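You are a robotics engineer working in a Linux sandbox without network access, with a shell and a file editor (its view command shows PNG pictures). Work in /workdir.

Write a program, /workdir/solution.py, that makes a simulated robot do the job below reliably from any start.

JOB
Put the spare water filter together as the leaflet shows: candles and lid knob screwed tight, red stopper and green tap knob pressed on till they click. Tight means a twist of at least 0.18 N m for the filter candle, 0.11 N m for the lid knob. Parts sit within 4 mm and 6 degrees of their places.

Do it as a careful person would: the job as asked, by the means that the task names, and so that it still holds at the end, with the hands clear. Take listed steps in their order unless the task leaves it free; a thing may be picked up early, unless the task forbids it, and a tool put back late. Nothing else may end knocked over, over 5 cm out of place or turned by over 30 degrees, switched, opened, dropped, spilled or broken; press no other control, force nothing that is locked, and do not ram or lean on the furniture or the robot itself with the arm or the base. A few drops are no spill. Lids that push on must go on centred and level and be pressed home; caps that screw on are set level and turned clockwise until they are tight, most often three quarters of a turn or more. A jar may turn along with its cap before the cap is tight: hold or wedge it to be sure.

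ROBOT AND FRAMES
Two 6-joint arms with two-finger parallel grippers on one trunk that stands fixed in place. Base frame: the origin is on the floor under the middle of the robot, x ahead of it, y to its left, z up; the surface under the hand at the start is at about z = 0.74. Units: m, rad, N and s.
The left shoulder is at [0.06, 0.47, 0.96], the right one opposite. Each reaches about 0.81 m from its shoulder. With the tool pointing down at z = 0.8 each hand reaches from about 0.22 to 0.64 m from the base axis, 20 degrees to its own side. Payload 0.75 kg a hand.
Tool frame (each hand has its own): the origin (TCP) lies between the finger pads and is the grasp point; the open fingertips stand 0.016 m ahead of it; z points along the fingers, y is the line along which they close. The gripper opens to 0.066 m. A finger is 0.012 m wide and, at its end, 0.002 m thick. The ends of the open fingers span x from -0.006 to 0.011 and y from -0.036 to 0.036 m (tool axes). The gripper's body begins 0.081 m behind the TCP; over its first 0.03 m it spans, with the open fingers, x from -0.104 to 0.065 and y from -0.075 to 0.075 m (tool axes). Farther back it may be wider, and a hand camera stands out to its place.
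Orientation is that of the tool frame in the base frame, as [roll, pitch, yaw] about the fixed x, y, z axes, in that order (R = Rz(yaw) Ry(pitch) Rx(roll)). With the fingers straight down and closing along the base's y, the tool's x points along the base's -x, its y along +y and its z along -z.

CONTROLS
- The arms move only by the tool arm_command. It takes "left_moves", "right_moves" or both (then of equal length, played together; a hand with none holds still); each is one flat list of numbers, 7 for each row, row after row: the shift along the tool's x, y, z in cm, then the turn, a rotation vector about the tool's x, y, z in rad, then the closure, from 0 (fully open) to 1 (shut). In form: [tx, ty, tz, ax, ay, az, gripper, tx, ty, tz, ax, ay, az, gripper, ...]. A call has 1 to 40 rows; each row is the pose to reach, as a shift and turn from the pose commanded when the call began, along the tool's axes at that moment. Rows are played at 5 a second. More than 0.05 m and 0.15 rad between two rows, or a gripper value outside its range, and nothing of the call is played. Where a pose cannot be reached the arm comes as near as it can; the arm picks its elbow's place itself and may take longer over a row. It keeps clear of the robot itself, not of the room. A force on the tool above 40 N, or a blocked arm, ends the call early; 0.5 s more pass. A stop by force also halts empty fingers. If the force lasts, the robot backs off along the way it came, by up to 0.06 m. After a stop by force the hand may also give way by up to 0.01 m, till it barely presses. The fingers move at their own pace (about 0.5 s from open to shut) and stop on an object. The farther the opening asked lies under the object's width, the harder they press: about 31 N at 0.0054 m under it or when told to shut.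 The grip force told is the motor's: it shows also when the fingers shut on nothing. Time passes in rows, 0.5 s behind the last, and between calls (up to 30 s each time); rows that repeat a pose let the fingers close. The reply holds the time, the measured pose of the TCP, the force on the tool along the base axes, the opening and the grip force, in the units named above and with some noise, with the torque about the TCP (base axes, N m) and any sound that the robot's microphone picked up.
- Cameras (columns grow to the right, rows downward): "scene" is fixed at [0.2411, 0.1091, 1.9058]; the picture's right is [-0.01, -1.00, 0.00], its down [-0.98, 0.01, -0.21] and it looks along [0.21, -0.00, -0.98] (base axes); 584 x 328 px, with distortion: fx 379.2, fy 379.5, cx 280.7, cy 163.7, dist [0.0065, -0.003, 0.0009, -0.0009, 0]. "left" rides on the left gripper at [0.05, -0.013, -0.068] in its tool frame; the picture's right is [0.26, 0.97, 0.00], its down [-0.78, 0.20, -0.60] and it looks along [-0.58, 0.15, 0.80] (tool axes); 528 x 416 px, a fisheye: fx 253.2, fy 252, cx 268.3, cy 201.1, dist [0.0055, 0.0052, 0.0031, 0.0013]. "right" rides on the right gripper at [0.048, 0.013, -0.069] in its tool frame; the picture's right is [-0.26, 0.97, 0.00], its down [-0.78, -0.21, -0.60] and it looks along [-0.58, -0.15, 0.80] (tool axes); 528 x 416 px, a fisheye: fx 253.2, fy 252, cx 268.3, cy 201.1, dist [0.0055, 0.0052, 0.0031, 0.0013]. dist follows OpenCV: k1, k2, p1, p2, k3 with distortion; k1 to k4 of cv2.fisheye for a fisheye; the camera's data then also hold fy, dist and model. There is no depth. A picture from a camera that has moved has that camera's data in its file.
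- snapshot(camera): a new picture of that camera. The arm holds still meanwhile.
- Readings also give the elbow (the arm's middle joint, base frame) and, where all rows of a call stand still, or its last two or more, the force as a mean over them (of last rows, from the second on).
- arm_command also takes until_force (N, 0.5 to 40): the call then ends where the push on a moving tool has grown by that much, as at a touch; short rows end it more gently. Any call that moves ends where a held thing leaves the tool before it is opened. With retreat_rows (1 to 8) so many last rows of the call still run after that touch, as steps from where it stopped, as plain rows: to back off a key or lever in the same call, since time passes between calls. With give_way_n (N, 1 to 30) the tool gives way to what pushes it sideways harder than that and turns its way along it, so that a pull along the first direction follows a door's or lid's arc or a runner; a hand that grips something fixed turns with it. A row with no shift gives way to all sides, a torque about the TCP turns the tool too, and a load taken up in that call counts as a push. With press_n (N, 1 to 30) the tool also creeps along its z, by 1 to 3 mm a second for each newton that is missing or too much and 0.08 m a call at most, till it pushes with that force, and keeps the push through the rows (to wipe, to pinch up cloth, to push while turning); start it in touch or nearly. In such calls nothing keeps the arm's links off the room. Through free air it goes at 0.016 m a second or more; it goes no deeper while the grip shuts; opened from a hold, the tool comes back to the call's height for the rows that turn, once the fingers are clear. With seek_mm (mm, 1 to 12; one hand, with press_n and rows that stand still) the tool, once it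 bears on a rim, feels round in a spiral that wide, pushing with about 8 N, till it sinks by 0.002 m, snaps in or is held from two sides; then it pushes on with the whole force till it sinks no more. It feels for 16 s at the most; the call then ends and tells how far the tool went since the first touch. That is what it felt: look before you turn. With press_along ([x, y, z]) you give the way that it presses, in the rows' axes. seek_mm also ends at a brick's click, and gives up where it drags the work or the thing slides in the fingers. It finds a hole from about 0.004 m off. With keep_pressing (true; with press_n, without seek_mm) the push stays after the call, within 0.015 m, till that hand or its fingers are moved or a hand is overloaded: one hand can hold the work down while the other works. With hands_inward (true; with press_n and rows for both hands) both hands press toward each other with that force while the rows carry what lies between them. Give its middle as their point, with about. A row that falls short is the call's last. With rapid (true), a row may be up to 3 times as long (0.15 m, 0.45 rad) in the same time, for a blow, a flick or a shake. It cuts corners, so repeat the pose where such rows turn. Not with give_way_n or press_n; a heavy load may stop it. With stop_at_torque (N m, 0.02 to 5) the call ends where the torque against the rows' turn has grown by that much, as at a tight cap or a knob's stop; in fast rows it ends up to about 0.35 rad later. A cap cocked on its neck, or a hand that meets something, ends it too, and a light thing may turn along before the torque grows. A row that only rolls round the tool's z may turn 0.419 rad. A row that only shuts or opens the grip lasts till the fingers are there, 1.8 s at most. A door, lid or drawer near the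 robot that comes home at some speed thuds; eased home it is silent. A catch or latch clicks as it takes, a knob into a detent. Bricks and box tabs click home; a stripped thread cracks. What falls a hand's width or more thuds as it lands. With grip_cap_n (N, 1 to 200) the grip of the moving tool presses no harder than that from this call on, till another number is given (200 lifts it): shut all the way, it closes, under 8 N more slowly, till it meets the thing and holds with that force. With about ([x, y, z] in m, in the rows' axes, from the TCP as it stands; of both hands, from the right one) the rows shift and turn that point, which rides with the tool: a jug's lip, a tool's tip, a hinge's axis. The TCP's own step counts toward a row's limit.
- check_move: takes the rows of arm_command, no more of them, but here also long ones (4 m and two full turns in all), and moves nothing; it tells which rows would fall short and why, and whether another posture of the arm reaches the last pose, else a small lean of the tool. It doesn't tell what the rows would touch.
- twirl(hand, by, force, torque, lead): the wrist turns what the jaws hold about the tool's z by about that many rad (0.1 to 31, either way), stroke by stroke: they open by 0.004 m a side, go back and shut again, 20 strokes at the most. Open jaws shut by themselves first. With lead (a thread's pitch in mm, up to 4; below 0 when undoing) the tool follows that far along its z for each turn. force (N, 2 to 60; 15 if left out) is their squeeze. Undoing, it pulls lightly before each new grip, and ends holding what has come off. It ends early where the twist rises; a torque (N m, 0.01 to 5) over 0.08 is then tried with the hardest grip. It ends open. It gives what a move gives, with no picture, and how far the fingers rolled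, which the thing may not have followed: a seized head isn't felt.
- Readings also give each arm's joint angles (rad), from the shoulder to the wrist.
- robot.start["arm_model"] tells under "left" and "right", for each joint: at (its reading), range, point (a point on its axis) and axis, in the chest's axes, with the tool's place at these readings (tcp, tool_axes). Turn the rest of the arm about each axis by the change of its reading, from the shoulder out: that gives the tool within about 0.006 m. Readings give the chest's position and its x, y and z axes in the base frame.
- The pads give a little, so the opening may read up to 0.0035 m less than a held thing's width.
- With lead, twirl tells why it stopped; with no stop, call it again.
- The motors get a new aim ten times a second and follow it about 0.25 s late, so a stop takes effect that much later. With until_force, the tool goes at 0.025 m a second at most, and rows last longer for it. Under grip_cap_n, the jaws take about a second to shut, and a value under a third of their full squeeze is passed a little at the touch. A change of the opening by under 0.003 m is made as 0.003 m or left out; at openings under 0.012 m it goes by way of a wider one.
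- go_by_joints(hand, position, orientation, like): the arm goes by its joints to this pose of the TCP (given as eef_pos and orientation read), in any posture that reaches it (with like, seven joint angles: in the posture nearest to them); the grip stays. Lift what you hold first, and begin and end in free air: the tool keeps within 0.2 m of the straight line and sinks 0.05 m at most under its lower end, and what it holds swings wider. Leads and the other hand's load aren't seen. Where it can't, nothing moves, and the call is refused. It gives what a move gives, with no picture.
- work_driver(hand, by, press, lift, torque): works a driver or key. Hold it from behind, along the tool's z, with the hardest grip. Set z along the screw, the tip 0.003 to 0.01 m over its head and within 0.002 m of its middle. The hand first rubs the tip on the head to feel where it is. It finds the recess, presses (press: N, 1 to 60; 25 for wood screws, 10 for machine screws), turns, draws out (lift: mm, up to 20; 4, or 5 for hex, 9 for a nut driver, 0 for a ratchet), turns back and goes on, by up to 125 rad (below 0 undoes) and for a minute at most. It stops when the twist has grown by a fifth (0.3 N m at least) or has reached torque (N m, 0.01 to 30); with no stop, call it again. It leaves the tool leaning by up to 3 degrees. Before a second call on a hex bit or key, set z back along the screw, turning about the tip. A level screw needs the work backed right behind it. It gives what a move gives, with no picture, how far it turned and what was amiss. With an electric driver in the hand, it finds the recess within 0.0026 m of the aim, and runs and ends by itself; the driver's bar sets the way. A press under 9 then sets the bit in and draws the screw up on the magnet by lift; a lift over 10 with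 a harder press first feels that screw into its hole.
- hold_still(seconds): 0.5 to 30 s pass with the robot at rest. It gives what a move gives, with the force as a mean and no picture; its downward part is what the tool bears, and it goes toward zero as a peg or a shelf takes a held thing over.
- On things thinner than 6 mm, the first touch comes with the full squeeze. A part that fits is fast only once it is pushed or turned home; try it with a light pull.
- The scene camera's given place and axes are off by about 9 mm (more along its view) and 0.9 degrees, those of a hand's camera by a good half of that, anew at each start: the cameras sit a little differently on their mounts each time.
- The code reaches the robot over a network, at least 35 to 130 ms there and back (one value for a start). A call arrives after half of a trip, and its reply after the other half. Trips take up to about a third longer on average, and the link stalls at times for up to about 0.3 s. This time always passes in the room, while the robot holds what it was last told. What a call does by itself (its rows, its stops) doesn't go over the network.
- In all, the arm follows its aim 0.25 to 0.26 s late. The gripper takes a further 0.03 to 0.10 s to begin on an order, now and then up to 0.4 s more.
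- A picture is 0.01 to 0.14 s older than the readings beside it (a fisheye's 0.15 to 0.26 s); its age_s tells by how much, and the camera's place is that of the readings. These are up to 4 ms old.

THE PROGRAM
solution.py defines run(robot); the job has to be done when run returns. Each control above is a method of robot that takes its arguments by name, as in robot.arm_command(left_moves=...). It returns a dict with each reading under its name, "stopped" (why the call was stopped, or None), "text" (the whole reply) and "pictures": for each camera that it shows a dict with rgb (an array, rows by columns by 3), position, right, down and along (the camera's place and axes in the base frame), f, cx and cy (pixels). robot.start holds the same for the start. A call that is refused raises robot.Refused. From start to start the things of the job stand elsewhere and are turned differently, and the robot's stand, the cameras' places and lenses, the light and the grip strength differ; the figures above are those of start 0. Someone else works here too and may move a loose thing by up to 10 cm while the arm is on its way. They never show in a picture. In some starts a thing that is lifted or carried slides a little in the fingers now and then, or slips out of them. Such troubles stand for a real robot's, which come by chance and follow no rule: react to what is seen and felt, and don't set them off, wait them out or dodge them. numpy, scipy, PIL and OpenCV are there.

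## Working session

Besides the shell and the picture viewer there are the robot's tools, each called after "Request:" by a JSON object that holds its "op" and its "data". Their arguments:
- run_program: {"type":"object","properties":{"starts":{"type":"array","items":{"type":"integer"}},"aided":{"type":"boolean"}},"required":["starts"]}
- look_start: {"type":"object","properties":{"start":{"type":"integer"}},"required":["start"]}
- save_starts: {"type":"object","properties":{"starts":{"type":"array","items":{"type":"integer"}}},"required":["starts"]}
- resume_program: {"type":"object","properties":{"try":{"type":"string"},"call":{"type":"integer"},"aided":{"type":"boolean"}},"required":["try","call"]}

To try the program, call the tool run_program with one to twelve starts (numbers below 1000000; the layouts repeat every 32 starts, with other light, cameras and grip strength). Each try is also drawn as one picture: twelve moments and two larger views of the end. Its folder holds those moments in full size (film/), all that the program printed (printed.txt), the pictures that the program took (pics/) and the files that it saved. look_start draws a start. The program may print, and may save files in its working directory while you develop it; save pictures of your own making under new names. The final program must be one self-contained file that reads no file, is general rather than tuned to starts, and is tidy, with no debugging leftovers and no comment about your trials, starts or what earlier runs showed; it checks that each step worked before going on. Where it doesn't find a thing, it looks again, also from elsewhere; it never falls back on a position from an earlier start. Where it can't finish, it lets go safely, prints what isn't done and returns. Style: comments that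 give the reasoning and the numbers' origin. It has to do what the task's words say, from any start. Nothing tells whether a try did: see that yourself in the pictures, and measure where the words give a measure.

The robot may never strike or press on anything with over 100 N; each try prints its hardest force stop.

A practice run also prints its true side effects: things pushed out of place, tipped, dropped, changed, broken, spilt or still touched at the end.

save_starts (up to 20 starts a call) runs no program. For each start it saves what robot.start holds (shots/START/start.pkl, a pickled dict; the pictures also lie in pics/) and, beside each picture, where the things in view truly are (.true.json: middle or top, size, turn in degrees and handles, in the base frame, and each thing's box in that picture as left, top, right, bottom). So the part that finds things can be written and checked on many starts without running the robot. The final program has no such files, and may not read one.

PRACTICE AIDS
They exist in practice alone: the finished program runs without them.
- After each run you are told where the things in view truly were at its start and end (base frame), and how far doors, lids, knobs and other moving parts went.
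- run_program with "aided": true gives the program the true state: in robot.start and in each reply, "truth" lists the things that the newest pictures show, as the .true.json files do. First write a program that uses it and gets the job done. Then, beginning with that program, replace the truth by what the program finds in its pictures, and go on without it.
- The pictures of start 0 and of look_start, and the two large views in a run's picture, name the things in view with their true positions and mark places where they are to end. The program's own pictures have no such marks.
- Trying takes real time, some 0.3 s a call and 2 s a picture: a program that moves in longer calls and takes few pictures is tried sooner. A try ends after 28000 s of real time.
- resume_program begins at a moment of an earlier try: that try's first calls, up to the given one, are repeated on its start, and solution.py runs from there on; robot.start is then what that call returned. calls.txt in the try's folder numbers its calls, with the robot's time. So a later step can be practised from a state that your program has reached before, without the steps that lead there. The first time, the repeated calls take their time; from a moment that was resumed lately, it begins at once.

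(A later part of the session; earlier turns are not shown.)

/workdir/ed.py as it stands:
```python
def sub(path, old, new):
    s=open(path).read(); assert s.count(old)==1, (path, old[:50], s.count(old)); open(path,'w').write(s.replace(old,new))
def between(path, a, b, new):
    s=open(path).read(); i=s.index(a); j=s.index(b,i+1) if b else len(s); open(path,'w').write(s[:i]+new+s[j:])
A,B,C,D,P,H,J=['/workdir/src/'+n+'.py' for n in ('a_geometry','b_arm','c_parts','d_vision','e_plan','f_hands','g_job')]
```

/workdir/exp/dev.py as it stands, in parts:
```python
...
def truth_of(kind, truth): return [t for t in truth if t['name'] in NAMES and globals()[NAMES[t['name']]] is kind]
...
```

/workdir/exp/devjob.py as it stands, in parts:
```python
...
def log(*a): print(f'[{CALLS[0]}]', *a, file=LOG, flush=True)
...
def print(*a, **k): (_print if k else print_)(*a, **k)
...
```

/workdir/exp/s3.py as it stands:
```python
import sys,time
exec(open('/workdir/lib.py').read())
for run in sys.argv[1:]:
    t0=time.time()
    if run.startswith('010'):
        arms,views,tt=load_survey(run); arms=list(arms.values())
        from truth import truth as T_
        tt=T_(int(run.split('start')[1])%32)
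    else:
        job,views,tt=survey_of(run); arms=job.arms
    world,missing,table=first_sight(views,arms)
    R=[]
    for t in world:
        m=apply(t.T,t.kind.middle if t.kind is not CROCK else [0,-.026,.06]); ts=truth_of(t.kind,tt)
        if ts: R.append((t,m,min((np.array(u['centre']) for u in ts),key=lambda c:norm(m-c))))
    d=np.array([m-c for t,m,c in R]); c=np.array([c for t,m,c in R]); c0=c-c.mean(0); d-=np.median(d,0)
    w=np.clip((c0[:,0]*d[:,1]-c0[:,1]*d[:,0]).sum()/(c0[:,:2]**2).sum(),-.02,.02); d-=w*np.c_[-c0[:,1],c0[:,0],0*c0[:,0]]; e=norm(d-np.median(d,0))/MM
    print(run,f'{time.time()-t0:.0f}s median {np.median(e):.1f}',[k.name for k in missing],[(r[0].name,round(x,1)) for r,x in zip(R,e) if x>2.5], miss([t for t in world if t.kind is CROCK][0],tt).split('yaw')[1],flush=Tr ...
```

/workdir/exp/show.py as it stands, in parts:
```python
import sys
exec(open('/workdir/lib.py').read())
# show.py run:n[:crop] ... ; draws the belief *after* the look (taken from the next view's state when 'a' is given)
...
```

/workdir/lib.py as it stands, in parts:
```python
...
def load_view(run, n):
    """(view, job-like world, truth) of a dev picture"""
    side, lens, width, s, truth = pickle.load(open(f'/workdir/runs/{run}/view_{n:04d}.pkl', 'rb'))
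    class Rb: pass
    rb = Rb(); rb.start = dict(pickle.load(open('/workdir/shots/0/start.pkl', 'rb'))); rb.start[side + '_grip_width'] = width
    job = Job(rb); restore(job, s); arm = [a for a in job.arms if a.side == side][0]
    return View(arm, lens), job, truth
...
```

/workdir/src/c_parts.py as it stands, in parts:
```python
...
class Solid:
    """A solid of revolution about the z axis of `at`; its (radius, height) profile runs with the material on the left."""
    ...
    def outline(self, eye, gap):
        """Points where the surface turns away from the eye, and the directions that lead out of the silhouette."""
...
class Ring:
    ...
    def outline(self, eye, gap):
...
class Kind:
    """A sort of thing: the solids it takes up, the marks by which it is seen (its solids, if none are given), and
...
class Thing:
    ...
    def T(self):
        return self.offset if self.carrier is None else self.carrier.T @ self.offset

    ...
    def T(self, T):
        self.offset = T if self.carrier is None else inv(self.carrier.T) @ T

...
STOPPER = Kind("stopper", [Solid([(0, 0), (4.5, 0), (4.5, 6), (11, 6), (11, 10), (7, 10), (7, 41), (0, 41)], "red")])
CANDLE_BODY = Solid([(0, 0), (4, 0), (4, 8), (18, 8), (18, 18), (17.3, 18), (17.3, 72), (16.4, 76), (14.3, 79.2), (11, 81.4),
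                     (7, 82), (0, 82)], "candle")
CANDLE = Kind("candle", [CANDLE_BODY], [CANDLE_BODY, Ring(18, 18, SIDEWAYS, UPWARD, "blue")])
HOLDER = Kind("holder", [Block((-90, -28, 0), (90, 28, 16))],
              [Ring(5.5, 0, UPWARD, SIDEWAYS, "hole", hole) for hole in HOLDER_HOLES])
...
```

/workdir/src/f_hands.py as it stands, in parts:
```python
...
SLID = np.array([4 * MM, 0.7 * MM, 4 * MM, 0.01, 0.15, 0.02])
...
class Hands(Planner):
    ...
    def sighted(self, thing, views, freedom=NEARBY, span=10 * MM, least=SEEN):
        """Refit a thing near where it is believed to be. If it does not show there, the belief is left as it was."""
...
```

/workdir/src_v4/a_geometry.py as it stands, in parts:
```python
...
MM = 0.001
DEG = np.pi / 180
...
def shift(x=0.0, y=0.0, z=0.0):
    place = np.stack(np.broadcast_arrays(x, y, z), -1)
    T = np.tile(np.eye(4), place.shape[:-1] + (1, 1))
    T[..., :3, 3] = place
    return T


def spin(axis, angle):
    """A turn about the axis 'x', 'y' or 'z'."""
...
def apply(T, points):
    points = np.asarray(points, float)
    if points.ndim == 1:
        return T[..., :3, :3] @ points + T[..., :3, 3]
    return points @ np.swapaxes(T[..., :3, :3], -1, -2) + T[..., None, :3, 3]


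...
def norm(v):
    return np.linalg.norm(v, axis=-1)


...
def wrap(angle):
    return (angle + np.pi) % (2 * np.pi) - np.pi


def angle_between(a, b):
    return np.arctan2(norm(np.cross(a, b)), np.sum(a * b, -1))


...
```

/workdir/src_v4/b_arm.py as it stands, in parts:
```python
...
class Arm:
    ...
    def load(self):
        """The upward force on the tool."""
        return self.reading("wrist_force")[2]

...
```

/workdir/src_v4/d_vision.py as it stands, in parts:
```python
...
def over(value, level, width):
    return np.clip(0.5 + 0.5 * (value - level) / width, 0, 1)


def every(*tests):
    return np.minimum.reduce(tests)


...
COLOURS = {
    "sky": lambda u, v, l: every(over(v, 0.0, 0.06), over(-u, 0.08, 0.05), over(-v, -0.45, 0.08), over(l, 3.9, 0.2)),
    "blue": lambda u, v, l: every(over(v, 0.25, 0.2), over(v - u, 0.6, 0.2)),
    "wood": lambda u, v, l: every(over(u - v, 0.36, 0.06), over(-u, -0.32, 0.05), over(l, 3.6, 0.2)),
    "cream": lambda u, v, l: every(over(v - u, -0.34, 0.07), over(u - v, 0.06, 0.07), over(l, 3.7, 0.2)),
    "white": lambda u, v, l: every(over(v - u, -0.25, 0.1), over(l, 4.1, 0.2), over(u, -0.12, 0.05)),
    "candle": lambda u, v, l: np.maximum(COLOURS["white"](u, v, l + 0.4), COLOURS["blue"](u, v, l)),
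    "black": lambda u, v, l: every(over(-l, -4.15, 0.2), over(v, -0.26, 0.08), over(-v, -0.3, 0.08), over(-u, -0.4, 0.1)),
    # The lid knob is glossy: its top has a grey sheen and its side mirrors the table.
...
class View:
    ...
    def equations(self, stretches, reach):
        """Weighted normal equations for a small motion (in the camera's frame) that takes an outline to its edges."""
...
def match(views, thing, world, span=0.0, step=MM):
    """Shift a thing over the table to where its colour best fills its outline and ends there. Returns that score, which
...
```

View /workdir/v/a.png

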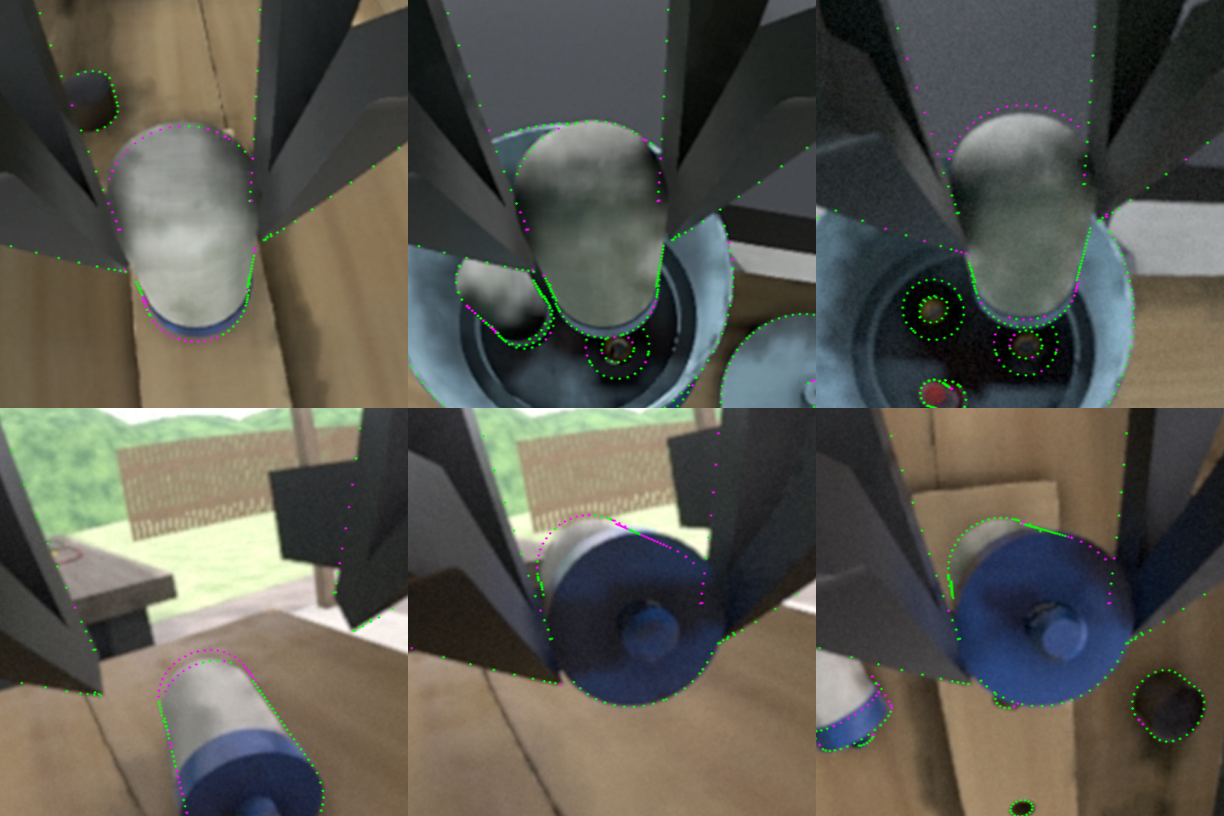

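```bash
cd /workdir && awk -F'[][]' '$2>=1455 && $2<=1530' runs/028_start113/log.txt | cut -c1-170; awk -F'[][]' '$2>=1640 && $2<=1700' runs/028_start113/log.txt | cut -c1-150 | tail -12; echo; grep -h SLID runs/028_start{96,111,113,118,115}/log.txt | awk '{print $3,$4}' | sort | uniq -c | sort -rn | head -5; for s in 96 99 104 108 111 113 115 118 122 125; do grep "saw held" runs/028_start$s/log.txt | awk -v s=$s '{split($NF,a,"/"); if (a[1]>2.5 || a[2]>3.5) print s,$0}' | cut -c1-110; done
```

```text
[1461]  lower 0.2 F 1
[1463]  grasp lid knob width 30.4 tool miss [2.  4.5 5.7]
[1466]   saw held lid knob -0.7 2.3 3.4 tilt 0/2 score 0.60 n 54 moved 4.1/0.1
[1468]    SLID lid knob [-2.2  1.9  1.9] tilt 19 3 w 29.7 z 1.010 F 1 arm_command 12
[1472]   saw held lid knob -2.2 -1.8 3.3 tilt 0/2 score 0.66 n 52 moved 0.0/0.0
[1477]  lower 7.0 F 6 held lid knob -1.5 -2.6 3.7 tilt 1/2 | 
[1480]  let_go lid knob -1.8 -2.0 -0.3 
[1480]  next_move lid knob right lean 0 cost 0.3 from [ 0.503 -0.138] -> lid [ 0.343 -0.07   0.984]
[1491]   saw lid 0.7 2.3 -0.1 score 0.59 n 229 moved 0.2/0.0
[1499]   saw lid knob 0.4 -0.3 -0.0 score 0.60 n 53 moved 2.7/0.1
[1506]  lower 0.1 F 1
[1508]  grasp lid knob width 30.1 tool miss [-0.7 -0.1  1.6]
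[1511]   saw held lid knob -0.1 -1.1 0.7 score 0.71 n 43 moved 1.1/0.0
[1517]   saw held lid knob 1.5 1.9 1.2 score 0.48 n 44 moved 0.0/0.0
[1517]   saw lid 0.7 2.3 -0.2 score 0.63 n 78 moved 0.2/0.0
[1529]  lower 12.7 F 8 held lid knob 1.5 2.4 4.2 | lid knob in lid: 0.0 0.0 48.0 tilt 0 yaw -55/135
[1663]     turn q5 -2.60 twist -0.019 F [3 4 9] off [ 0.1 -0.  -2.9] w 29.9 | lid knob in lid: 0.0 0.0 47.0 tilt 0 yaw 88/132
[1664]     turn q5 -1.05 twist 0.007 F [-4 -5  7] off [-1.1 -4.2 -3.1] w 29.9 | lid knob in lid: 0.0 0.0 46.0 tilt 0 yaw -1/132
[1665]     turn q5 0.48 twist 0.004 F [-3 -3  6] off [-5.  -1.7 -3.2] w 29.9 | lid knob in lid: -0.0 -0.0 46.0 tilt 0 yaw -89/132
[1666]     turn q5 2.00 twist 0.058 F [ 2  5 10] off [-3.8  3.4 -3.7] w 29.9 | lid knob in lid: -0.0 -0.0 46.0 tilt 0 yaw -176/132
[1674]     turn q5 -2.61 twist 0.014 F [3 3 0] off [ 0.   0.  -3.5] w 30.6 | lid knob in lid: 0.0 0.0 46.0 tilt 0 yaw -156/130
[1675]     turn q5 -2.61 twist 0.009 F [2 3 8] off [-0.2 -0.4 -3.6] w 30.6 | lid knob in lid: 0.0 0.0 46.0 tilt 0 yaw -156/130
[1676]     turn q5 -1.06 twist 0.074 F [-2 -1  3] off [-1.9 -1.2 -3.8] w 30.6 | lid knob in lid: 0.0 0.0 46.0 tilt 0 yaw 117/130
[1677]     turn q5 0.48 twist 0.059 F [-1 -2  4] off [-0.9 -2.  -4.3] w 30.6 | lid knob in lid: 0.0 0.0 45.0 tilt 0 yaw 28/129
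[1678]     turn q5 2.00 twist 0.013 F [ 1  0 11] off [-0.7 -2.9 -4.7] w 30.6 | lid knob in lid: 0.0 0.0 45.0 tilt 0 yaw -60/129
[1691]  let_go lid knob 0.6 0.3 -0.6 lid knob in lid: 0.0 0.0 45.0 tilt 0 yaw -85/130
[1691] MISHAP the fingers did not close on the lid knob; trying again
[1699]   saw lid knob 0.3 0.6 -2.5 score 0.44 n 53 moved 1.9/0.1

     16 candle [
      8 upper chamber
      6 lid knob
      5 stopper [
      3 stopper [-2.6
96 [732]   saw held seal 1.5 -0.3 -0.6 tilt 1/1 score 0.70 n 53 moved 2.6/0.3
96 [795]   saw held seal 1.5 -0.9 -0.7 tilt 1/1 score 0.69 n 54 moved 2.8/0.4
99 [154]   saw held lid knob -0.8 -0.1 1.6 score 0.49 n 40 moved 2.6/0.0
99 [467]   saw held upper chamber -0.3 0.7 1.4 yaw 1.5 tilt 1/1 score 0.49 n 134 moved 2.9/2.5
99 [1106]   saw held candle -0.7 0.3 4.6 tilt 7/0 score 0.41 n 82 moved 5.0/6.4
99 [1405]   saw held candle 2.7 -7.1 0.1 tilt 13/1 score 0.66 n 92 moved 10.0/13.2
104 [366]   saw held collar 4.1 0.5 -1.4 tilt 2/2 score 0.57 n 52 moved 4.7/1.2
104 [375]   saw held collar 0.9 0.9 0.6 tilt 1/2 score 0.72 n 49 moved 3.3/0.7
104 [449]   saw held upper chamber -0.0 -0.4 1.5 yaw 0.4 tilt 4/3 score 0.48 n 100 moved 3.1/3.7
104 [631]   saw held stopper 0.3 1.1 2.3 tilt 3/1 score 0.59 n 26 moved 2.9/3.7
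104 [748]   saw held seal -1.7 -0.9 0.1 tilt 0/1 score 0.75 n 67 moved 3.5/0.4
108 [421]   saw held collar 3.6 0.6 -0.8 tilt 1/1 score 0.62 n 57 moved 4.0/0.9
108 [427]   saw held collar -0.3 1.3 0.2 tilt 1/1 score 0.72 n 56 moved 4.0/1.3
108 [497]   saw held upper chamber 1.6 -0.3 0.3 yaw 0.9 tilt 3/1 score 0.46 n 105 moved 4.4/5.4
111 [83]   saw held candle -0.8 1.0 -0.4 tilt 97/93 score 0.49 n 153 moved 0.9/3.8
111 [149]   saw held candle 1.5 1.5 -2.4 tilt 95/90 score 0.50 n 101 moved 0.9/4.0
111 [288]   saw held tap knob 1.3 -1.5 -1.7 score 0.56 n 37 moved 2.6/0.1
111 [451]   saw held collar 3.9 -0.5 -0.5 tilt 1/1 score 0.64 n 126 moved 3.1/0.6
111 [523]   saw held upper chamber -2.7 -2.0 0.3 yaw 0.5 tilt 1/1 score 0.65 n 70 moved 3.4/2.1
111 [744]   saw held stopper -1.0 0.8 0.2 tilt 3/1 score 0.56 n 24 moved 2.1/4.0
113 [453]   saw held upper chamber 0.5 0.2 0.7 yaw -2.0 tilt 1/1 score 0.63 n 67 moved 5.5/3.7
113 [902]   saw held candle 1.1 2.2 2.3 tilt 4/1 score 0.47 n 88 moved 0.6/4.1
113 [1466]   saw held lid knob -0.7 2.3 3.4 tilt 0/2 score 0.60 n 54 moved 4.1/0.1
115 [416]   saw held upper chamber -0.0 -0.5 1.0 yaw -0.1 tilt 2/1 score 0.59 n 72 moved 4.5/4.4
115 [996]   saw held candle 1.9 -2.2 3.8 tilt 5/176 score 0.68 n 98 moved 3.1/4.9
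115 [1183]   saw held candle 2.0 -1.5 2.6 tilt 7/171 score 0.77 n 82 moved 4.0/7.5
115 [1225]   saw held candle 3.3 -3.1 2.1 tilt 89/92 score 0.16 n 82 moved 3.0/3.0
115 [1441]   saw held candle 2.4 -1.6 2.6 tilt 9/169 score 0.73 n 78 moved 5.0/10.0
115 [1489]   saw held candle 3.2 -3.2 1.7 tilt 86/93 score 0.39 n 70 moved 3.0/4.9
115 [1665]   saw held candle 1.7 -1.2 2.8 tilt 5/172 score 0.76 n 72 moved 3.2/5.6
115 [1670]   saw held candle 2.7 -10.2 3.9 tilt 89/85 score 0.43 n 74 moved 6.7/3.1
118 [465]   saw held upper chamber -4.2 0.9 0.7 yaw 1.1 tilt 8/8 score 0.53 n 137 moved 6.6/7.8
118 [500]   saw held upper chamber -3.6 1.5 0.7 yaw 0.6 tilt 1/2 score 0.66 n 121 moved 3.2/2.8
118 [734]   saw held seal 3.0 0.3 0.3 tilt 0/1 score 0.71 n 57 moved 2.9/0.3
118 [987]   saw held candle -2.9 -1.2 3.0 tilt 6/1 score 0.39 n 78 moved 0.6/6.2
118 [1273]   saw held candle 0.0 -3.9 1.7 tilt 9/1 score 0.36 n 67 moved 4.9/8.5
118 [1419]   saw held candle 2.2 -1.0 0.8 tilt 6/1 score 0.52 n 91 moved 17.5/5.8
122 [246]   saw held cartridge -0.9 5.3 3.9 tilt 8/0 score 0.42 n 40 moved 5.5/7.8
122 [602]   saw held stopper -0.7 1.4 0.9 tilt 94/95 score 0.41 n 19 moved 1.6/3.7
122 [668]   saw held stopper -1.1 0.3 0.6 tilt 4/1 score 0.50 n 23 moved 2.0/4.4
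125 [432]   saw held upper chamber 0.5 2.0 1.6 yaw 1.0 tilt 1/1 score 0.65 n 103 moved 3.2/2.5
125 [556]   saw held stopper 2.4 -0.2 0.7 tilt 95/97 score 0.38 n 21 moved 3.2/2.0
```

```bash
cd /workdir && ls runs/028_start113 | grep -v -E "^(view|ck)_"; sed -n '1455,1468p' runs/028_start113/calls.txt | cut -c1-260; awk -F'[][]' '$2>=1442 && $2<=1461' runs/028_start113/log.txt | cut -c1-170; grep -h " grasp " runs/028_start*/log.txt | sed 's/.*grasp //' | awk -F'[][]' '{split($2,a," "); if (a[1]^2+a[2]^2+a[3]^2>9) print}' | sort | head -40
```

```text
calls.txt
film
film.png
log.txt
pics
printed.txt
solution.py
1455 1950.3 s arm_command
1456 1951.1 s arm_command
1457 1953.1 s arm_command
1458 1954.3 s arm_command
1459 1955.5 s arm_command
1460 1956.6 s arm_command
1461 1957.8 s arm_command
1462 1958.5 s arm_command
1463 1959.7 s arm_command
1464 1961.7 s arm_command
1465 1962.5 s arm_command
1466 1962.5 s snapshot
1467 1966.4 s arm_command
1468 1969.3 s arm_command
[1442]   saw upper chamber 0.8 1.8 0.5 yaw -0.5 score 0.00 n 0 moved 0.0/0.0
[1442]   saw lid 0.5 2.4 -0.1 score 0.70 n 249 moved 1.0/0.3
[1442]  misfit lid [-0.4  0.2  0.9] tilt 0.3 yaw -65.0 | lid in upper chamber: -0.0 -0.0 110.0 tilt 0 yaw 135/-69
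[1442] STACK [336. -67.] -70.0 t0 | cartridge -0 -0 60 | collar 1 0 122 | chamber -1 1 169 y1 | lid -1 1 232 | seal 30 -10 130 | seal -30 -12 130 | knob 1 -120 66 | stopp
[1442] CHECKPOINT 13 t=1930 real=2001 in calls=1822 cpu=100 mem=506
[1442] STEP screw the lid knob on
[1442]  next_move lid knob right lean 20 cost 6.3 from [0.33  0.087] -> None [ 0.5  -0.14  0.74]
[1452]   saw lid knob 2.1 1.1 0.3 score 0.72 n 58 moved 1.0/0.1
[1461]  lower 0.2 F 1
candle width 31.5 tool miss [-2.5 -0.2  2.3]
candle width 32.2 tool miss [ 3.   0.9 -0.4]
candle width 32.9 tool miss [-0.6 -3.5 -0. ]
cartridge width 42.0 tool miss [-1.4  0.1 -4.5]
cartridge width 42.0 tool miss [-3.6  0.7 -0.4]
collar width 14.8 tool miss [-5.   3.1  0.1]
crock width 5.9 tool miss [0.5 2.7 7.2]
crock width 6.5 tool miss [ 0.1 -3.1 -0.9]
crock width 7.0 tool miss [-1.5  2.7  1. ]
lid knob width 29.9 tool miss [-1.8 -2.2 -1.3]
lid knob width 29.9 tool miss [-3.7 -0.3 -2.4]
lid knob width 30.0 tool miss [-2.9 -4.7 -3.4]
lid knob width 30.3 tool miss [-3.2 -0.2 -0.5]
lid knob width 30.4 tool miss [2.  4.5 5.7]
lid knob width 30.7 tool miss [-2.9 -1.2 -2.3]
lid knob width 31.0 tool miss [0.9 1.  3. ]
lid knob width 31.1 tool miss [-1.5 -4.1 -1.4]
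lid width 21.1 tool miss [ 0.1 -1.5  3.8]
seal width 10.0 tool miss [ 1.6 -1.1 -3. ]
seal width 8.6 tool miss [-3.6  1.5 -1.3]
seal width 8.8 tool miss [-1.5 -1.2 -2.6]
stopper width 12.2 tool miss [ 5.2 -1.4  4.7]
stopper width 12.4 tool miss [-3.2  0.1 -0.9]
stopper width 12.5 tool miss [-3.1 -1.4 -1.8]
stopper width 12.5 tool miss [2.9 1.7 0.4]
stopper width 12.6 tool miss [-2.8  0.9 -0.6]
tap knob width 22.6 tool miss [ 0.6 -0.3  6.1]
upper chamber width 2.6 tool miss [-3.8 -1.5 -0.4]
upper chamber width 3.5 tool miss [-1.  -0.4 -5.9]
```

```bash
cd /workdir && cat > /tmp/e.py <<'E'
from ed import *
between(C,"CANDLE_BODY = ","HOLDER = Kind",'''CANDLE_FOOT = [(0, 0), (4, 0), (4, 8), (18, 8), (18, 18)]
CANDLE_STONE = [(17.3, 18), (17.3, 72), (16.4, 76), (14.3, 79.2), (11, 81.4), (7, 82), (0, 82)]
CANDLE = Kind("candle", [Solid(CANDLE_FOOT + CANDLE_STONE)],
              [Solid([(0, 18)] + CANDLE_STONE, "stone"), Solid(CANDLE_FOOT + [(0, 18)], "blue")])
''')
sub(D,'''    "candle": lambda u, v, l: np.maximum(COLOURS["white"](u, v, l + 0.4), COLOURS["blue"](u, v, l)),
''','''    "stone": lambda u, v, l: every(over(v - u, -0.25, 0.1), over(l, 3.7, 0.2), over(u, -0.16, 0.05)),
''')
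E
PYTHONPATH=. python3 /tmp/e.py
cat > exp/h1.py <<'E'
# hover views: how the believed pose and the refit are supported, with and without a made-up slide
import sys
exec(open('/workdir/lib.py').read())
def support(v,t,W):
    a,b=v.equations(v.outline(t,W),3)[2]; return b/max(a,1)
rng=np.random.default_rng(0); out=[]
for run in sys.argv[2:]:
    L=open(f'runs/{run}/log.txt').read().split('\n'); prev=''
    for i,l in enumerate(L):
        if 'saw held' in l:
            hover='saw held' in prev; n=int(l[1:l.index(']')])
            if hover:
                v,job,tt=load_view(run,n); t=v.arm.held; T0=t.T; W=job.world
                for k in range(2):
                    D=np.eye(4) if k==0 else shift(rng.normal()*.002,0,rng.choice([-1,1])*rng.uniform(.003,.006))@spin('y',rng.normal()*.08*(t.kind.reach<.07))
                    t.T=D@T0; T1=t.T; c0,s0=match([v],t,W),support(v,t,W); job.sighted(t,[v],SLID,span=0,least=-1); c1,s1=t.score,support(v,t,W)
                    e=lambda T:(norm(apply(T,t.kind.middle)-apply(T0,t.kind.middle))/MM,angle_between(T[:3,2],T0[:3,2])/DEG)
                    out.append((run,n,t.name,k,c0,s0,c1,s1,*e(T1),*e(t.T),t.in_sight))
        if 'saw held' in l or 'grasp' in l or 'MISHAP' in l: prev=l
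pickle.dump(out,open(sys.argv[1],'wb'))
E
export OMP_NUM_THREADS=1 OPENBLAS_NUM_THREADS=1; time (python3 exp/h1.py v/h1.pkl 028_start{96,99,104,108,111} & python3 exp/h1.py v/h2.pkl 028_start{113,118,122,125}; wait)
cat > /tmp/t.py <<'E'
import pickle,numpy as np
R=pickle.load(open('/workdir/v/h1.pkl','rb'))+pickle.load(open('/workdir/v/h2.pkl','rb'))
for name in sorted({r[2] for r in R}):
    A=np.array([r[3:] for r in R if r[2]==name]); a=A[A[:,0]==0]; b=A[A[:,0]==1]
    print(name,len(a),'true: c0 %.2f s0 %.2f(min %.2f) refit moved %.1fmm %.1fdeg | slid: c0 %.2f s0 %.2f -> c1 %.2f s1 %.2f  left %.1f mm %.1f deg'%(*np.median(a[:,1:3],0),a[:,2].min(),*np.median(a[:,7:9],0),*np.median(b[:,[1,2,3,4,7,8]],0)))
for r in R:
    if r[3]==0 and (r[10]>2.5 or r[11]>3.5): print(r[0][9:],r[1],r[2],'c %.2f>%.2f s %.2f>%.2f moved %.1f/%.1f n %.0f'%(r[4],r[6],r[5],r[7],r[10],r[11],r[12]))
E
python3 /tmp/t.py
```

```text
candle 51 true: c0 0.37 s0 0.84(min 0.21) refit moved 0.7mm 1.1deg | slid: c0 0.15 s0 0.34 -> c1 0.45 s1 0.87  left 0.9 mm 1.3 deg
cartridge 9 true: c0 0.53 s0 0.90(min 0.77) refit moved 0.7mm 0.4deg | slid: c0 0.15 s0 0.28 -> c1 0.58 s1 0.92  left 0.7 mm 0.4 deg
collar 9 true: c0 0.67 s0 0.89(min 0.67) refit moved 0.9mm 0.7deg | slid: c0 0.23 s0 0.26 -> c1 0.71 s1 0.94  left 0.7 mm 0.6 deg
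lid 7 true: c0 0.53 s0 0.93(min 0.88) refit moved 0.1mm 0.1deg | slid: c0 0.06 s0 0.15 -> c1 0.56 s1 0.93  left 0.1 mm 0.1 deg
lid knob 25 true: c0 0.54 s0 0.98(min 0.65) refit moved 0.7mm 2.9deg | slid: c0 0.12 s0 0.19 -> c1 0.53 s1 0.98  left 0.6 mm 2.7 deg
seal 21 true: c0 0.33 s0 0.82(min 0.62) refit moved 0.3mm 2.0deg | slid: c0 0.08 s0 0.24 -> c1 0.33 s1 0.84  left 0.4 mm 2.0 deg
stopper 28 true: c0 0.46 s0 0.86(min 0.55) refit moved 0.8mm 1.0deg | slid: c0 0.15 s0 0.34 -> c1 0.49 s1 0.90  left 2.5 mm 2.3 deg
tap knob 15 true: c0 0.57 s0 1.00(min 0.91) refit moved 0.4mm 1.2deg | slid: c0 0.18 s0 0.21 -> c1 0.58 s1 1.00  left 0.8 mm 2.2 deg
upper chamber 12 true: c0 0.59 s0 0.89(min 0.13) refit moved 0.9mm 0.6deg | slid: c0 0.25 s0 0.30 -> c1 0.63 s1 0.94  left 0.8 mm 0.6 deg
96 159 seal c 0.50>0.53 s 0.95>0.98 moved 0.4/4.0 n 39
99 1405 candle c 0.11>0.58 s 0.69>0.96 moved 11.4/12.6 n 96
99 1439 candle c 0.12>0.47 s 0.21>0.82 moved 2.5/1.6 n 100
104 375 collar c 0.53>0.72 s 0.67>0.87 moved 3.3/0.7 n 49
104 631 stopper c 0.46>0.59 s 0.64>0.90 moved 2.9/3.7 n 26
104 1317 lid knob c 0.28>0.28 s 0.98>1.00 moved 1.1/5.2 n 47
108 427 collar c 0.58>0.72 s 0.70>0.90 moved 4.0/1.3 n 56
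111 343 tap knob c 0.41>0.41 s 0.97>1.00 moved 0.7/3.7 n 30
111 610 stopper c 0.34>0.43 s 0.84>0.97 moved 2.0/5.3 n 30
111 744 stopper c 0.41>0.56 s 0.56>0.81 moved 2.1/4.0 n 24
111 1106 candle c 0.32>0.44 s 0.77>0.76 moved 1.3/3.6 n 80
113 88 lid knob c 0.69>0.67 s 0.95>0.98 moved 0.8/3.7 n 40
113 223 tap knob c 0.58>0.62 s 0.95>1.00 moved 0.5/3.6 n 44
113 638 stopper c 0.40>0.55 s 0.71>0.89 moved 2.3/3.5 n 24
113 1472 lid knob c 0.61>0.66 s 0.65>1.00 moved 2.6/1.1 n 52
118 153 lid knob c 0.49>0.51 s 1.00>0.97 moved 0.7/3.9 n 37
118 465 upper chamber c 0.17>0.53 s 0.13>0.64 moved 6.6/7.8 n 137
118 682 stopper c 0.39>0.42 s 0.55>0.86 moved 2.5/2.8 n 27
118 796 seal c 0.07>0.08 s 0.62>0.45 moved 2.8/1.1 n 59
118 1273 candle c 0.17>0.28 s 0.82>0.79 moved 4.6/8.1 n 82
118 1409 candle c 0.04>0.11 s 0.31>0.32 moved 6.8/3.2 n 89
118 1419 candle c 0.09>0.23 s 0.38>0.85 moved 11.9/3.6 n 107
122 246 cartridge c 0.23>0.42 s 0.78>0.71 moved 5.5/7.8 n 40
122 668 stopper c 0.36>0.50 s 0.68>0.81 moved 2.0/4.4 n 23
122 807 seal c 0.56>0.58 s 0.84>0.98 moved 0.6/3.7 n 55
122 857 seal c 0.05>0.05 s 0.72>0.72 moved 0.4/3.7 n 60
122 1375 lid knob c 0.34>0.33 s 0.98>0.93 moved 1.8/7.4 n 40
125 123 lid knob c 0.67>0.68 s 1.00>0.98 moved 0.7/3.9 n 43
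125 1231 lid knob c 0.30>0.26 s 0.95>0.98 moved 1.7/5.4 n 40
real	0m10.417s
user	0m17.523s
sys	0m0.555s
```

```bash
cd /workdir && sh(){ awk -F'[][]' -v a=$2 -v b=$3 '$2>=a && $2<=b' runs/028_start$1/log.txt | grep -v SLID | cut -c1-150; echo; }; sh 99 160 205; sh 111 1254 1296; sh 113 100 135; sh 99 735 775; sh 118 550 580
```

```text
[160]   saw held lid knob 0.3 -0.2 1.9 score 0.49 n 39 moved 0.0/0.0
[166]  lower 4.8 F 6 held lid knob 1.1 -0.2 1.5 | 
[169]  let_go lid knob 0.7 0.1 -0.3 
[169]  drag_leg right [-0.1173 -0.0167  0.    ]
[175]   saw crock 93.0 33.2 -0.2 yaw 1.9 score 0.01 n 143 moved 0.0/0.0
[192]  find_again crock -26.2 -23.7 -0.2 yaw -81.0
[192] MISHAP the crock was not where it had been; trying again
[202]   saw crock -25.3 -23.2 -0.7 yaw -80.1 score 0.75 n 193 moved 1.1/0.9
[202]  drag_leg left [-0.0232  0.0157  0.    ]

[1254]   saw upper chamber 0.1 0.7 0.5 yaw -0.6 score 0.65 n 462 moved 1.6/1.3
[1254]  square_chamber 2.0
[1254] STACK [351. -79.] -92.0 t0 | cartridge 1 0 60 | collar -1 -0 122 | chamber -1 -0 169 y2 | seal -31 -12 130 | seal 29 -11 130 | knob -1 -120 66 
[1254] CHECKPOINT 12 t=1726 real=1713 in calls=1556 cpu=81 mem=350
[1254] STEP put the lid on
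[1254]  next_move lid left lean 30 cost 2.5 from [0.357 0.26 ] -> upper chamber [ 0.346 -0.084  0.949]
[1264]   saw upper chamber -0.1 0.8 0.6 yaw -0.9 score 0.66 n 517 moved 0.2/0.5
[1271]   saw lid -65.3 12.6 -0.3 score 0.07 n 110 moved 0.0/0.0
[1288]  find_again lid 3.2 1.4 -0.0
[1288] MISHAP the lid was not where it had been; trying again
[1290]  next_move lid left lean 30 cost 2.5 from [0.426 0.249] -> upper chamber [ 0.346 -0.083  0.949]

[104]   saw lid knob -28.7 -44.7 -0.3 score 0.00 n 56 moved 0.0/0.0
[122]  find_again lid knob 2.2 1.7 -0.4
[122] MISHAP the lid knob was not where it had been; trying again
[124]  drag_leg left [-0.246  -0.1262  0.    ]
[131]   saw crock 2.3 -0.3 -0.3 yaw -0.1 score 0.60 n 137 moved 0.3/0.5

[738]   saw upper chamber -1.2 -1.3 1.3 yaw 0.8 score 0.61 n 345 moved 0.5/0.3
[748]   saw seal 0.3 1.3 -0.2 score 0.43 n 66 moved 0.4/0.1
[756]  lower -0.0 F 2
[759] MISHAP the fingers did not close on the seal; trying again
[762]  next_move seal right lean 0 cost 1.8 from [ 0.622 -0.273] -> upper chamber [ 0.315 -0.024  0.866]
[772]   saw upper chamber -1.0 -1.1 1.4 yaw 0.7 score 0.53 n 290 moved 0.2/0.2

[550]   saw upper chamber -2.1 -2.0 1.4 yaw 0.8 score 0.72 n 260 moved 1.2/0.4
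[550]  square_chamber -1.2
[550] STACK [344. -78.] -105.0 t0 | cartridge -1 1 60 | collar 0 1 122 | chamber -2 0 169 y-1 | knob -1 -120 66
[550] CHECKPOINT 6 t=738 real=738 in calls=641 cpu=45 mem=358
[550] STEP press the stopper in
[550]  next_move stopper right lean 7 cost 13.9 from [ 0.349 -0.393] -> None [ 0.46  -0.42   0.752]
[557]   saw stopper 3.7 -3.7 0.2 tilt 97/97 score 0.68 n 60 moved 1.4/0.6
[560]    >> arm_command {'until_force': 15} stopped in row 1 (right hand): 
[560]  lower 14.0 F 6
[560] MISHAP the hand met something on its way to the stopper; trying again
[563]  next_move stopper right pinch lean 8 cost 1.9 from [ 0.35  -0.394] -> None [ 0.424 -0.456  0.752]
[567]   saw stopper 2.8 -3.1 0.7 tilt 97/97 score 0.58 n 53 moved 1.1/0.7
[573]  lower -1.4 F 1
[575]  grasp stopper width 12.4 tool miss [-0.5 -0.1 -1.4]
[578]   saw held stopper 2.7 -2.0 0.6 tilt 95/95 score 0.54 n 30 moved 1.3/1.4
```

```bash
cd /workdir && for s in 96 104 108 111 113 122 125; do echo -n "$s "; grep STACK runs/028_start$s/log.txt | tail -11 | sed -E 's/.*chamber ([-0-9]+ [-0-9]+) [0-9]+ (y[-0-9]+).*/(\1 \2)/' | cut -c1-14| tr '\n' ' '; echo; grep STACK runs/028_start$s/log.txt | tail -3 | grep -oE "(collar|lid) [-0-9 ]+" | tr '\n' ' '; echo; done; grep -h misfit runs/028_start*/log.txt | sed -E 's/^\[[0-9]+\] +misfit //; s/ yaw [-0-9.]+ \| [a-z ]+:/ |/; s/yaw.*//' | sort | awk '{print}' | cut -c1-90
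```

```text
96 (-1 1 y0) (-1 1 y0) (-1 2 y0) (-1 2 y0) (-2 2 y0) (-2 2 y2) (-1 0 y5) (0 -2 y-1) (2 -0 y1) (1 -0 y2) (1 -0 y2) 
collar 1 -0 122  lid 2 -1 232  collar 1 -0 122  lid 2 -0 232  collar 1 -0 122  lid 2 -0 232  
104 (-0 1 y-1) (-0 1 y-1) (-0 1 y-1) (-0 1 y-1) (-0 1 y-1) (-1 2 y3) (-0 0 y2) (-0 0 y2) (-0 1 y2) (-1 2 y3) (-1 2 y3) 
collar -0 1 122  lid -0 1 232  collar -0 1 122  lid -1 2 232  collar -0 1 122  lid -1 2 232  
108 (2 -0 y0) (2 -0 y0) (2 -1 y0) (1 -1 y0) (1 -1 y0) (1 1 y1) (0 -3 y3) (1 -3 y2) (1 -3 y2) (-1 -3 y2) (-1 -3 y2) 
collar 0 -2 122  lid 2 -3 232  collar 0 -1 122  lid 0 -4 232  collar 0 -1 122  lid 0 -4 232  
111 (-1 -0 y-1) (-1 -0 y-1) (-1 1 y0) (-2 1 y0) (-2 1 y0) (-2 1 y1) (-1 -0 y2) (-1 -0 y2) (0 1 y2) (0 0 y1) (0 0 y1) 
collar -1 -0 122  lid 0 1 232  collar -1 -0 122  lid 1 -1 232  collar -1 -0 122  lid 1 -1 232  
113 (0 2 y2) (0 2 y2) (0 2 y1) (0 2 y1) (1 2 y1) (2 2 y3) (1 0 y6) (-1 1 y1) (-1 1 y1) (-1 2 y1) (-1 2 y1) 
collar 1 0 122  lid -1 1 232  collar 0 1 122  lid -2 1 232  collar 0 1 122  lid -2 1 232  
122 (1 1 y2) (1 1 y2) (2 0 y1) (2 0 y1) (2 0 y1) (1 1 y3) (-0 -0 y5) (-2 -1 y4) (-2 -2 y3) (1 -2 y3) (1 -2 y3) 
collar -1 -1 122  lid -2 -2 232  collar 0 -1 122  lid 1 -2 232  collar 0 -1 122  lid 1 -2 232  
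125 (-2 -1 y0) (-2 -1 y0) (-2 -1 y-1) (-2 -1 y-1) (-2 -1 y-1) (-2 1 y1) (-1 1 y2) (-1 1 y2) (-1 1 y2) (-1 2 y2) (-1 2 y2) 
collar 0 1 122  lid -2 1 232  collar 0 1 122  lid 0 2 232  collar 0 1 122  lid 0 2 232  
cartridge [ 0.4  0.6 -0.1] tilt 0.4 | 0.7 -0.0 60.0 tilt 0 
cartridge [ 0.4 -0.6 -0.2] tilt 1.0 | -0.9 0.7 60.0 tilt 0 
cartridge [ 0.7 -0.9 -0.5] tilt 1.5 | 0.5 -0.0 60.0 tilt 0 
cartridge [ 1.7 -2.2 -0.7] tilt 1.9 | 0.3 -0.5 60.0 tilt 0 
cartridge [-0.2 -2.5 -0.9] tilt 2.2 | -1.2 -1.0 60.0 tilt 0 
cartridge [-1.   0.9  0.5] tilt 1.7 | 1.1 0.1 60.0 tilt 0 
cartridge [-1.2  0.  -0.1] tilt 0.5 | -0.2 -0.9 60.0 tilt 0 
cartridge [-1.2 -0.5  0.2] tilt 0.3 | -0.2 -0.4 60.0 tilt 0 
cartridge [0.  0.9 0.7] tilt 1.3 | 0.3 -2.0 60.0 tilt 0 
cartridge [0.6 0.6 0.7] tilt 0.4 | 0.1 0.0 60.0 tilt 0 
collar [ 0.8 -0.5  0.4] tilt 0.4 | 0.1 -1.0 122.0 tilt 0 
collar [ 1.2 -0.6  1.1] tilt 0.2 | 1.4 -1.0 122.0 tilt 0 
collar [-0.3  1.3  0.2] tilt 0.5 | 0.4 0.0 122.0 tilt 0 
collar [-0.5  0.7  2.4] tilt 0.7 | 0.5 0.5 122.0 tilt 0 
collar [-1.8 -0.2  0.7] tilt 0.4 | -0.9 -0.0 122.0 tilt 0 
collar [0.2 0.7 0.8] tilt 0.3 | 0.4 0.9 122.0 tilt 0 
collar [0.2 1.3 2.4] tilt 0.1 | 0.0 0.9 122.0 tilt 0 
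collar [0.3 0.2 1. ] tilt 0.3 | 0.7 0.2 122.0 tilt 0 
collar [0.4 1.3 0.8] tilt 0.3 | 1.4 1.2 122.0 tilt 0 
collar [0.6 0.1 0.8] tilt 0.9 | 0.7 0.2 122.0 tilt 0 
lid [ 0.6 -0.6  1. ] tilt 0.5 | 1.0 -0.1 110.0 tilt 0 
lid [-0.4  0.2  0.9] tilt 0.3 | -0.0 -0.0 110.0 tilt 0 
lid [-0.4  0.3  1.2] tilt 0.4 | 0.0 0.0 110.0 tilt 0 
lid [-0.7  0.3  0.7] tilt 0.4 | -1.0 0.0 110.0 tilt 0 
lid [-1.2  1.   0.9] tilt 0.6 | 0.0 0.0 110.0 tilt 0 
lid [0.7 0.6 0.4] tilt 0.3 | 0.0 0.0 110.0 tilt 0 
lid [0.8 0.2 0.8] tilt 0.3 | -0.1 -1.0 110.0 tilt 0 
upper chamber [ 0.3  0.6 -0.1] tilt 0.5 | 1.0 0.1 57.0 tilt 0 
upper chamber [ 0.8  1.4 -1.3] tilt 0.5 | 0.7 1.2 57.0 tilt 0 
upper chamber [ 1.   0.  -0.6] tilt 0.3 | -0.3 -1.0 57.0 tilt 0 
upper chamber [ 1.4 -0.3  0. ] tilt 0.8 | 1.0 0.3 57.0 tilt 0 
upper chamber [-1.   1.2 -0.4] tilt 0.1 | -0.9 1.1 57.0 tilt 0 
upper chamber [-1.2  1.3 -0.1] tilt 0.2 | -1.2 0.7 57.0 tilt 0 
upper chamber [-1.2 -0.8 -0. ] tilt 0.5 | 0.2 1.4 57.0 tilt 0 
upper chamber [-1.5 -0.2 -0.6] tilt 0.5 | -0.3 -1.4 57.0 tilt 0 
upper chamber [-1.6  1.9 -0.6] tilt 0.3 | -0.4 1.4 57.0 tilt 0 
upper chamber [-1.7 -1.5 -0.8] tilt 0.7 | 1.2 1.6 57.0 tilt 0 
```

```bash
cd /workdir && export OMP_NUM_THREADS=1 OPENBLAS_NUM_THREADS=1; cat >> exp/s3.py <<'E'
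    print('    dirs',[(t.name[:4],round(float(wrap(np.arctan2(t.T[1,2],t.T[0,2])-min(truth_of(t.kind,tt),key=lambda u:norm(t.middle-u['centre']))['yaw']*DEG-np.pi/2)/DEG))) for t in world if t.lies and t.kind in (CANDLE,STOPPER)],flush=True)
E
(python3 exp/s3.py 028_start{96,99,104,108,111,113,115,118,122,125} 010_start7 > v/s1.txt & python3 exp/s3.py 010_start{0,3,8,10,13,17,24} 022_start{14,29,3,8} > v/s2.txt; wait); cat v/s1.txt v/s2.txt | paste - - | sed 's/np.float64//g'
```

```text
028_start96 24s median 4.2 [] [('lid', (6.5)), ('collar', (7.0)), ('upper chamber', (6.2)), ('crock', (3.3)), ('tap knob', (4.2)), ('cartridge', (8.6)), ('stopper', (3.2)), ('candle', (675.3)), ('lid knob', (9.6)), ('seal', (4.0)), ('holder', (4.2))]  0.8	    dirs [('stop', -1), ('cand', -4), ('cand', 20)]
028_start99 24s median 0.9 [] []  -0.1	    dirs [('cand', -4), ('cand', -6), ('stop', -24)]
028_start104 23s median 1.0 [] []  -0.4	    dirs [('cand', -5), ('cand', -6), ('stop', -155)]
028_start108 23s median 0.9 [] []  -0.1	    dirs [('stop', -25), ('cand', -4), ('cand', -7)]
028_start111 23s median 0.8 [] []  -0.5	    dirs [('cand', -6), ('cand', -7), ('stop', -24)]
028_start113 24s median 0.8 [] []  -0.6	    dirs [('stop', -26), ('cand', -6), ('cand', -7)]
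028_start115 24s median 0.9 [] []  0.9	    dirs [('stop', -26), ('cand', -5), ('cand', -3)]
028_start118 22s median 0.9 [] []  1.1	    dirs [('cand', -5), ('cand', -5), ('stop', -154)]
028_start122 23s median 0.7 [] []  0.8	    dirs [('stop', -25), ('cand', -5), ('cand', -4)]
028_start125 22s median 1.0 [] []  0.7	    dirs [('stop', -154), ('cand', -3), ('cand', -6)]
010_start7 22s median 0.8 [] [('stopper', (6.4))]  0.6	    dirs [('cand', -5), ('stop', 144), ('cand', -6)]
010_start0 24s median 1.2 [] [('candle', (2.9))]  1.0	    dirs [('stop', -1), ('cand', -4), ('cand', -5)]
010_start3 23s median 0.7 [] []  -0.0	    dirs [('cand', -4), ('cand', -6), ('stop', -25)]
010_start8 23s median 0.9 [] []  -0.4	    dirs [('cand', -5), ('cand', -7), ('stop', -155)]
010_start10 23s median 1.2 [] []  0.0	    dirs [('cand', -4), ('cand', -4), ('stop', -25)]
010_start13 23s median 0.8 [] []  -0.5	    dirs [('cand', -5), ('stop', -27), ('cand', -5)]
010_start17 23s median 9.6 [] [('lid', (13.6)), ('collar', (13.2)), ('crock', (6.2)), ('stopper', (9.6)), ('candle', (6.7)), ('tap knob', (5.1)), ('candle', (818.3)), ('cartridge', (17.8)), ('lid knob', (21.0)), ('seal', (6.0)), ('seal', (580.6)), ('holder', (6.3))]  -0.6	    dirs [('stop', -26), ('cand', -6), ('cand', 114)]
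010_start24 23s median 1.1 [] []  0.2	    dirs [('cand', -6), ('cand', -5), ('stop', -153)]
022_start14 23s median 1.1 [] []  0.5	    dirs [('stop', -25), ('cand', -5), ('cand', -6)]
022_start29 23s median 1.1 [] []  0.6	    dirs [('stop', -154), ('cand', -6), ('cand', -4)]
022_start3 23s median 0.7 [] []  0.0	    dirs [('cand', -4), ('cand', -6), ('stop', -25)]
022_start8 21s median 1.0 [] []  -0.4	    dirs [('cand', -5), ('cand', -7), ('stop', -154)]
```

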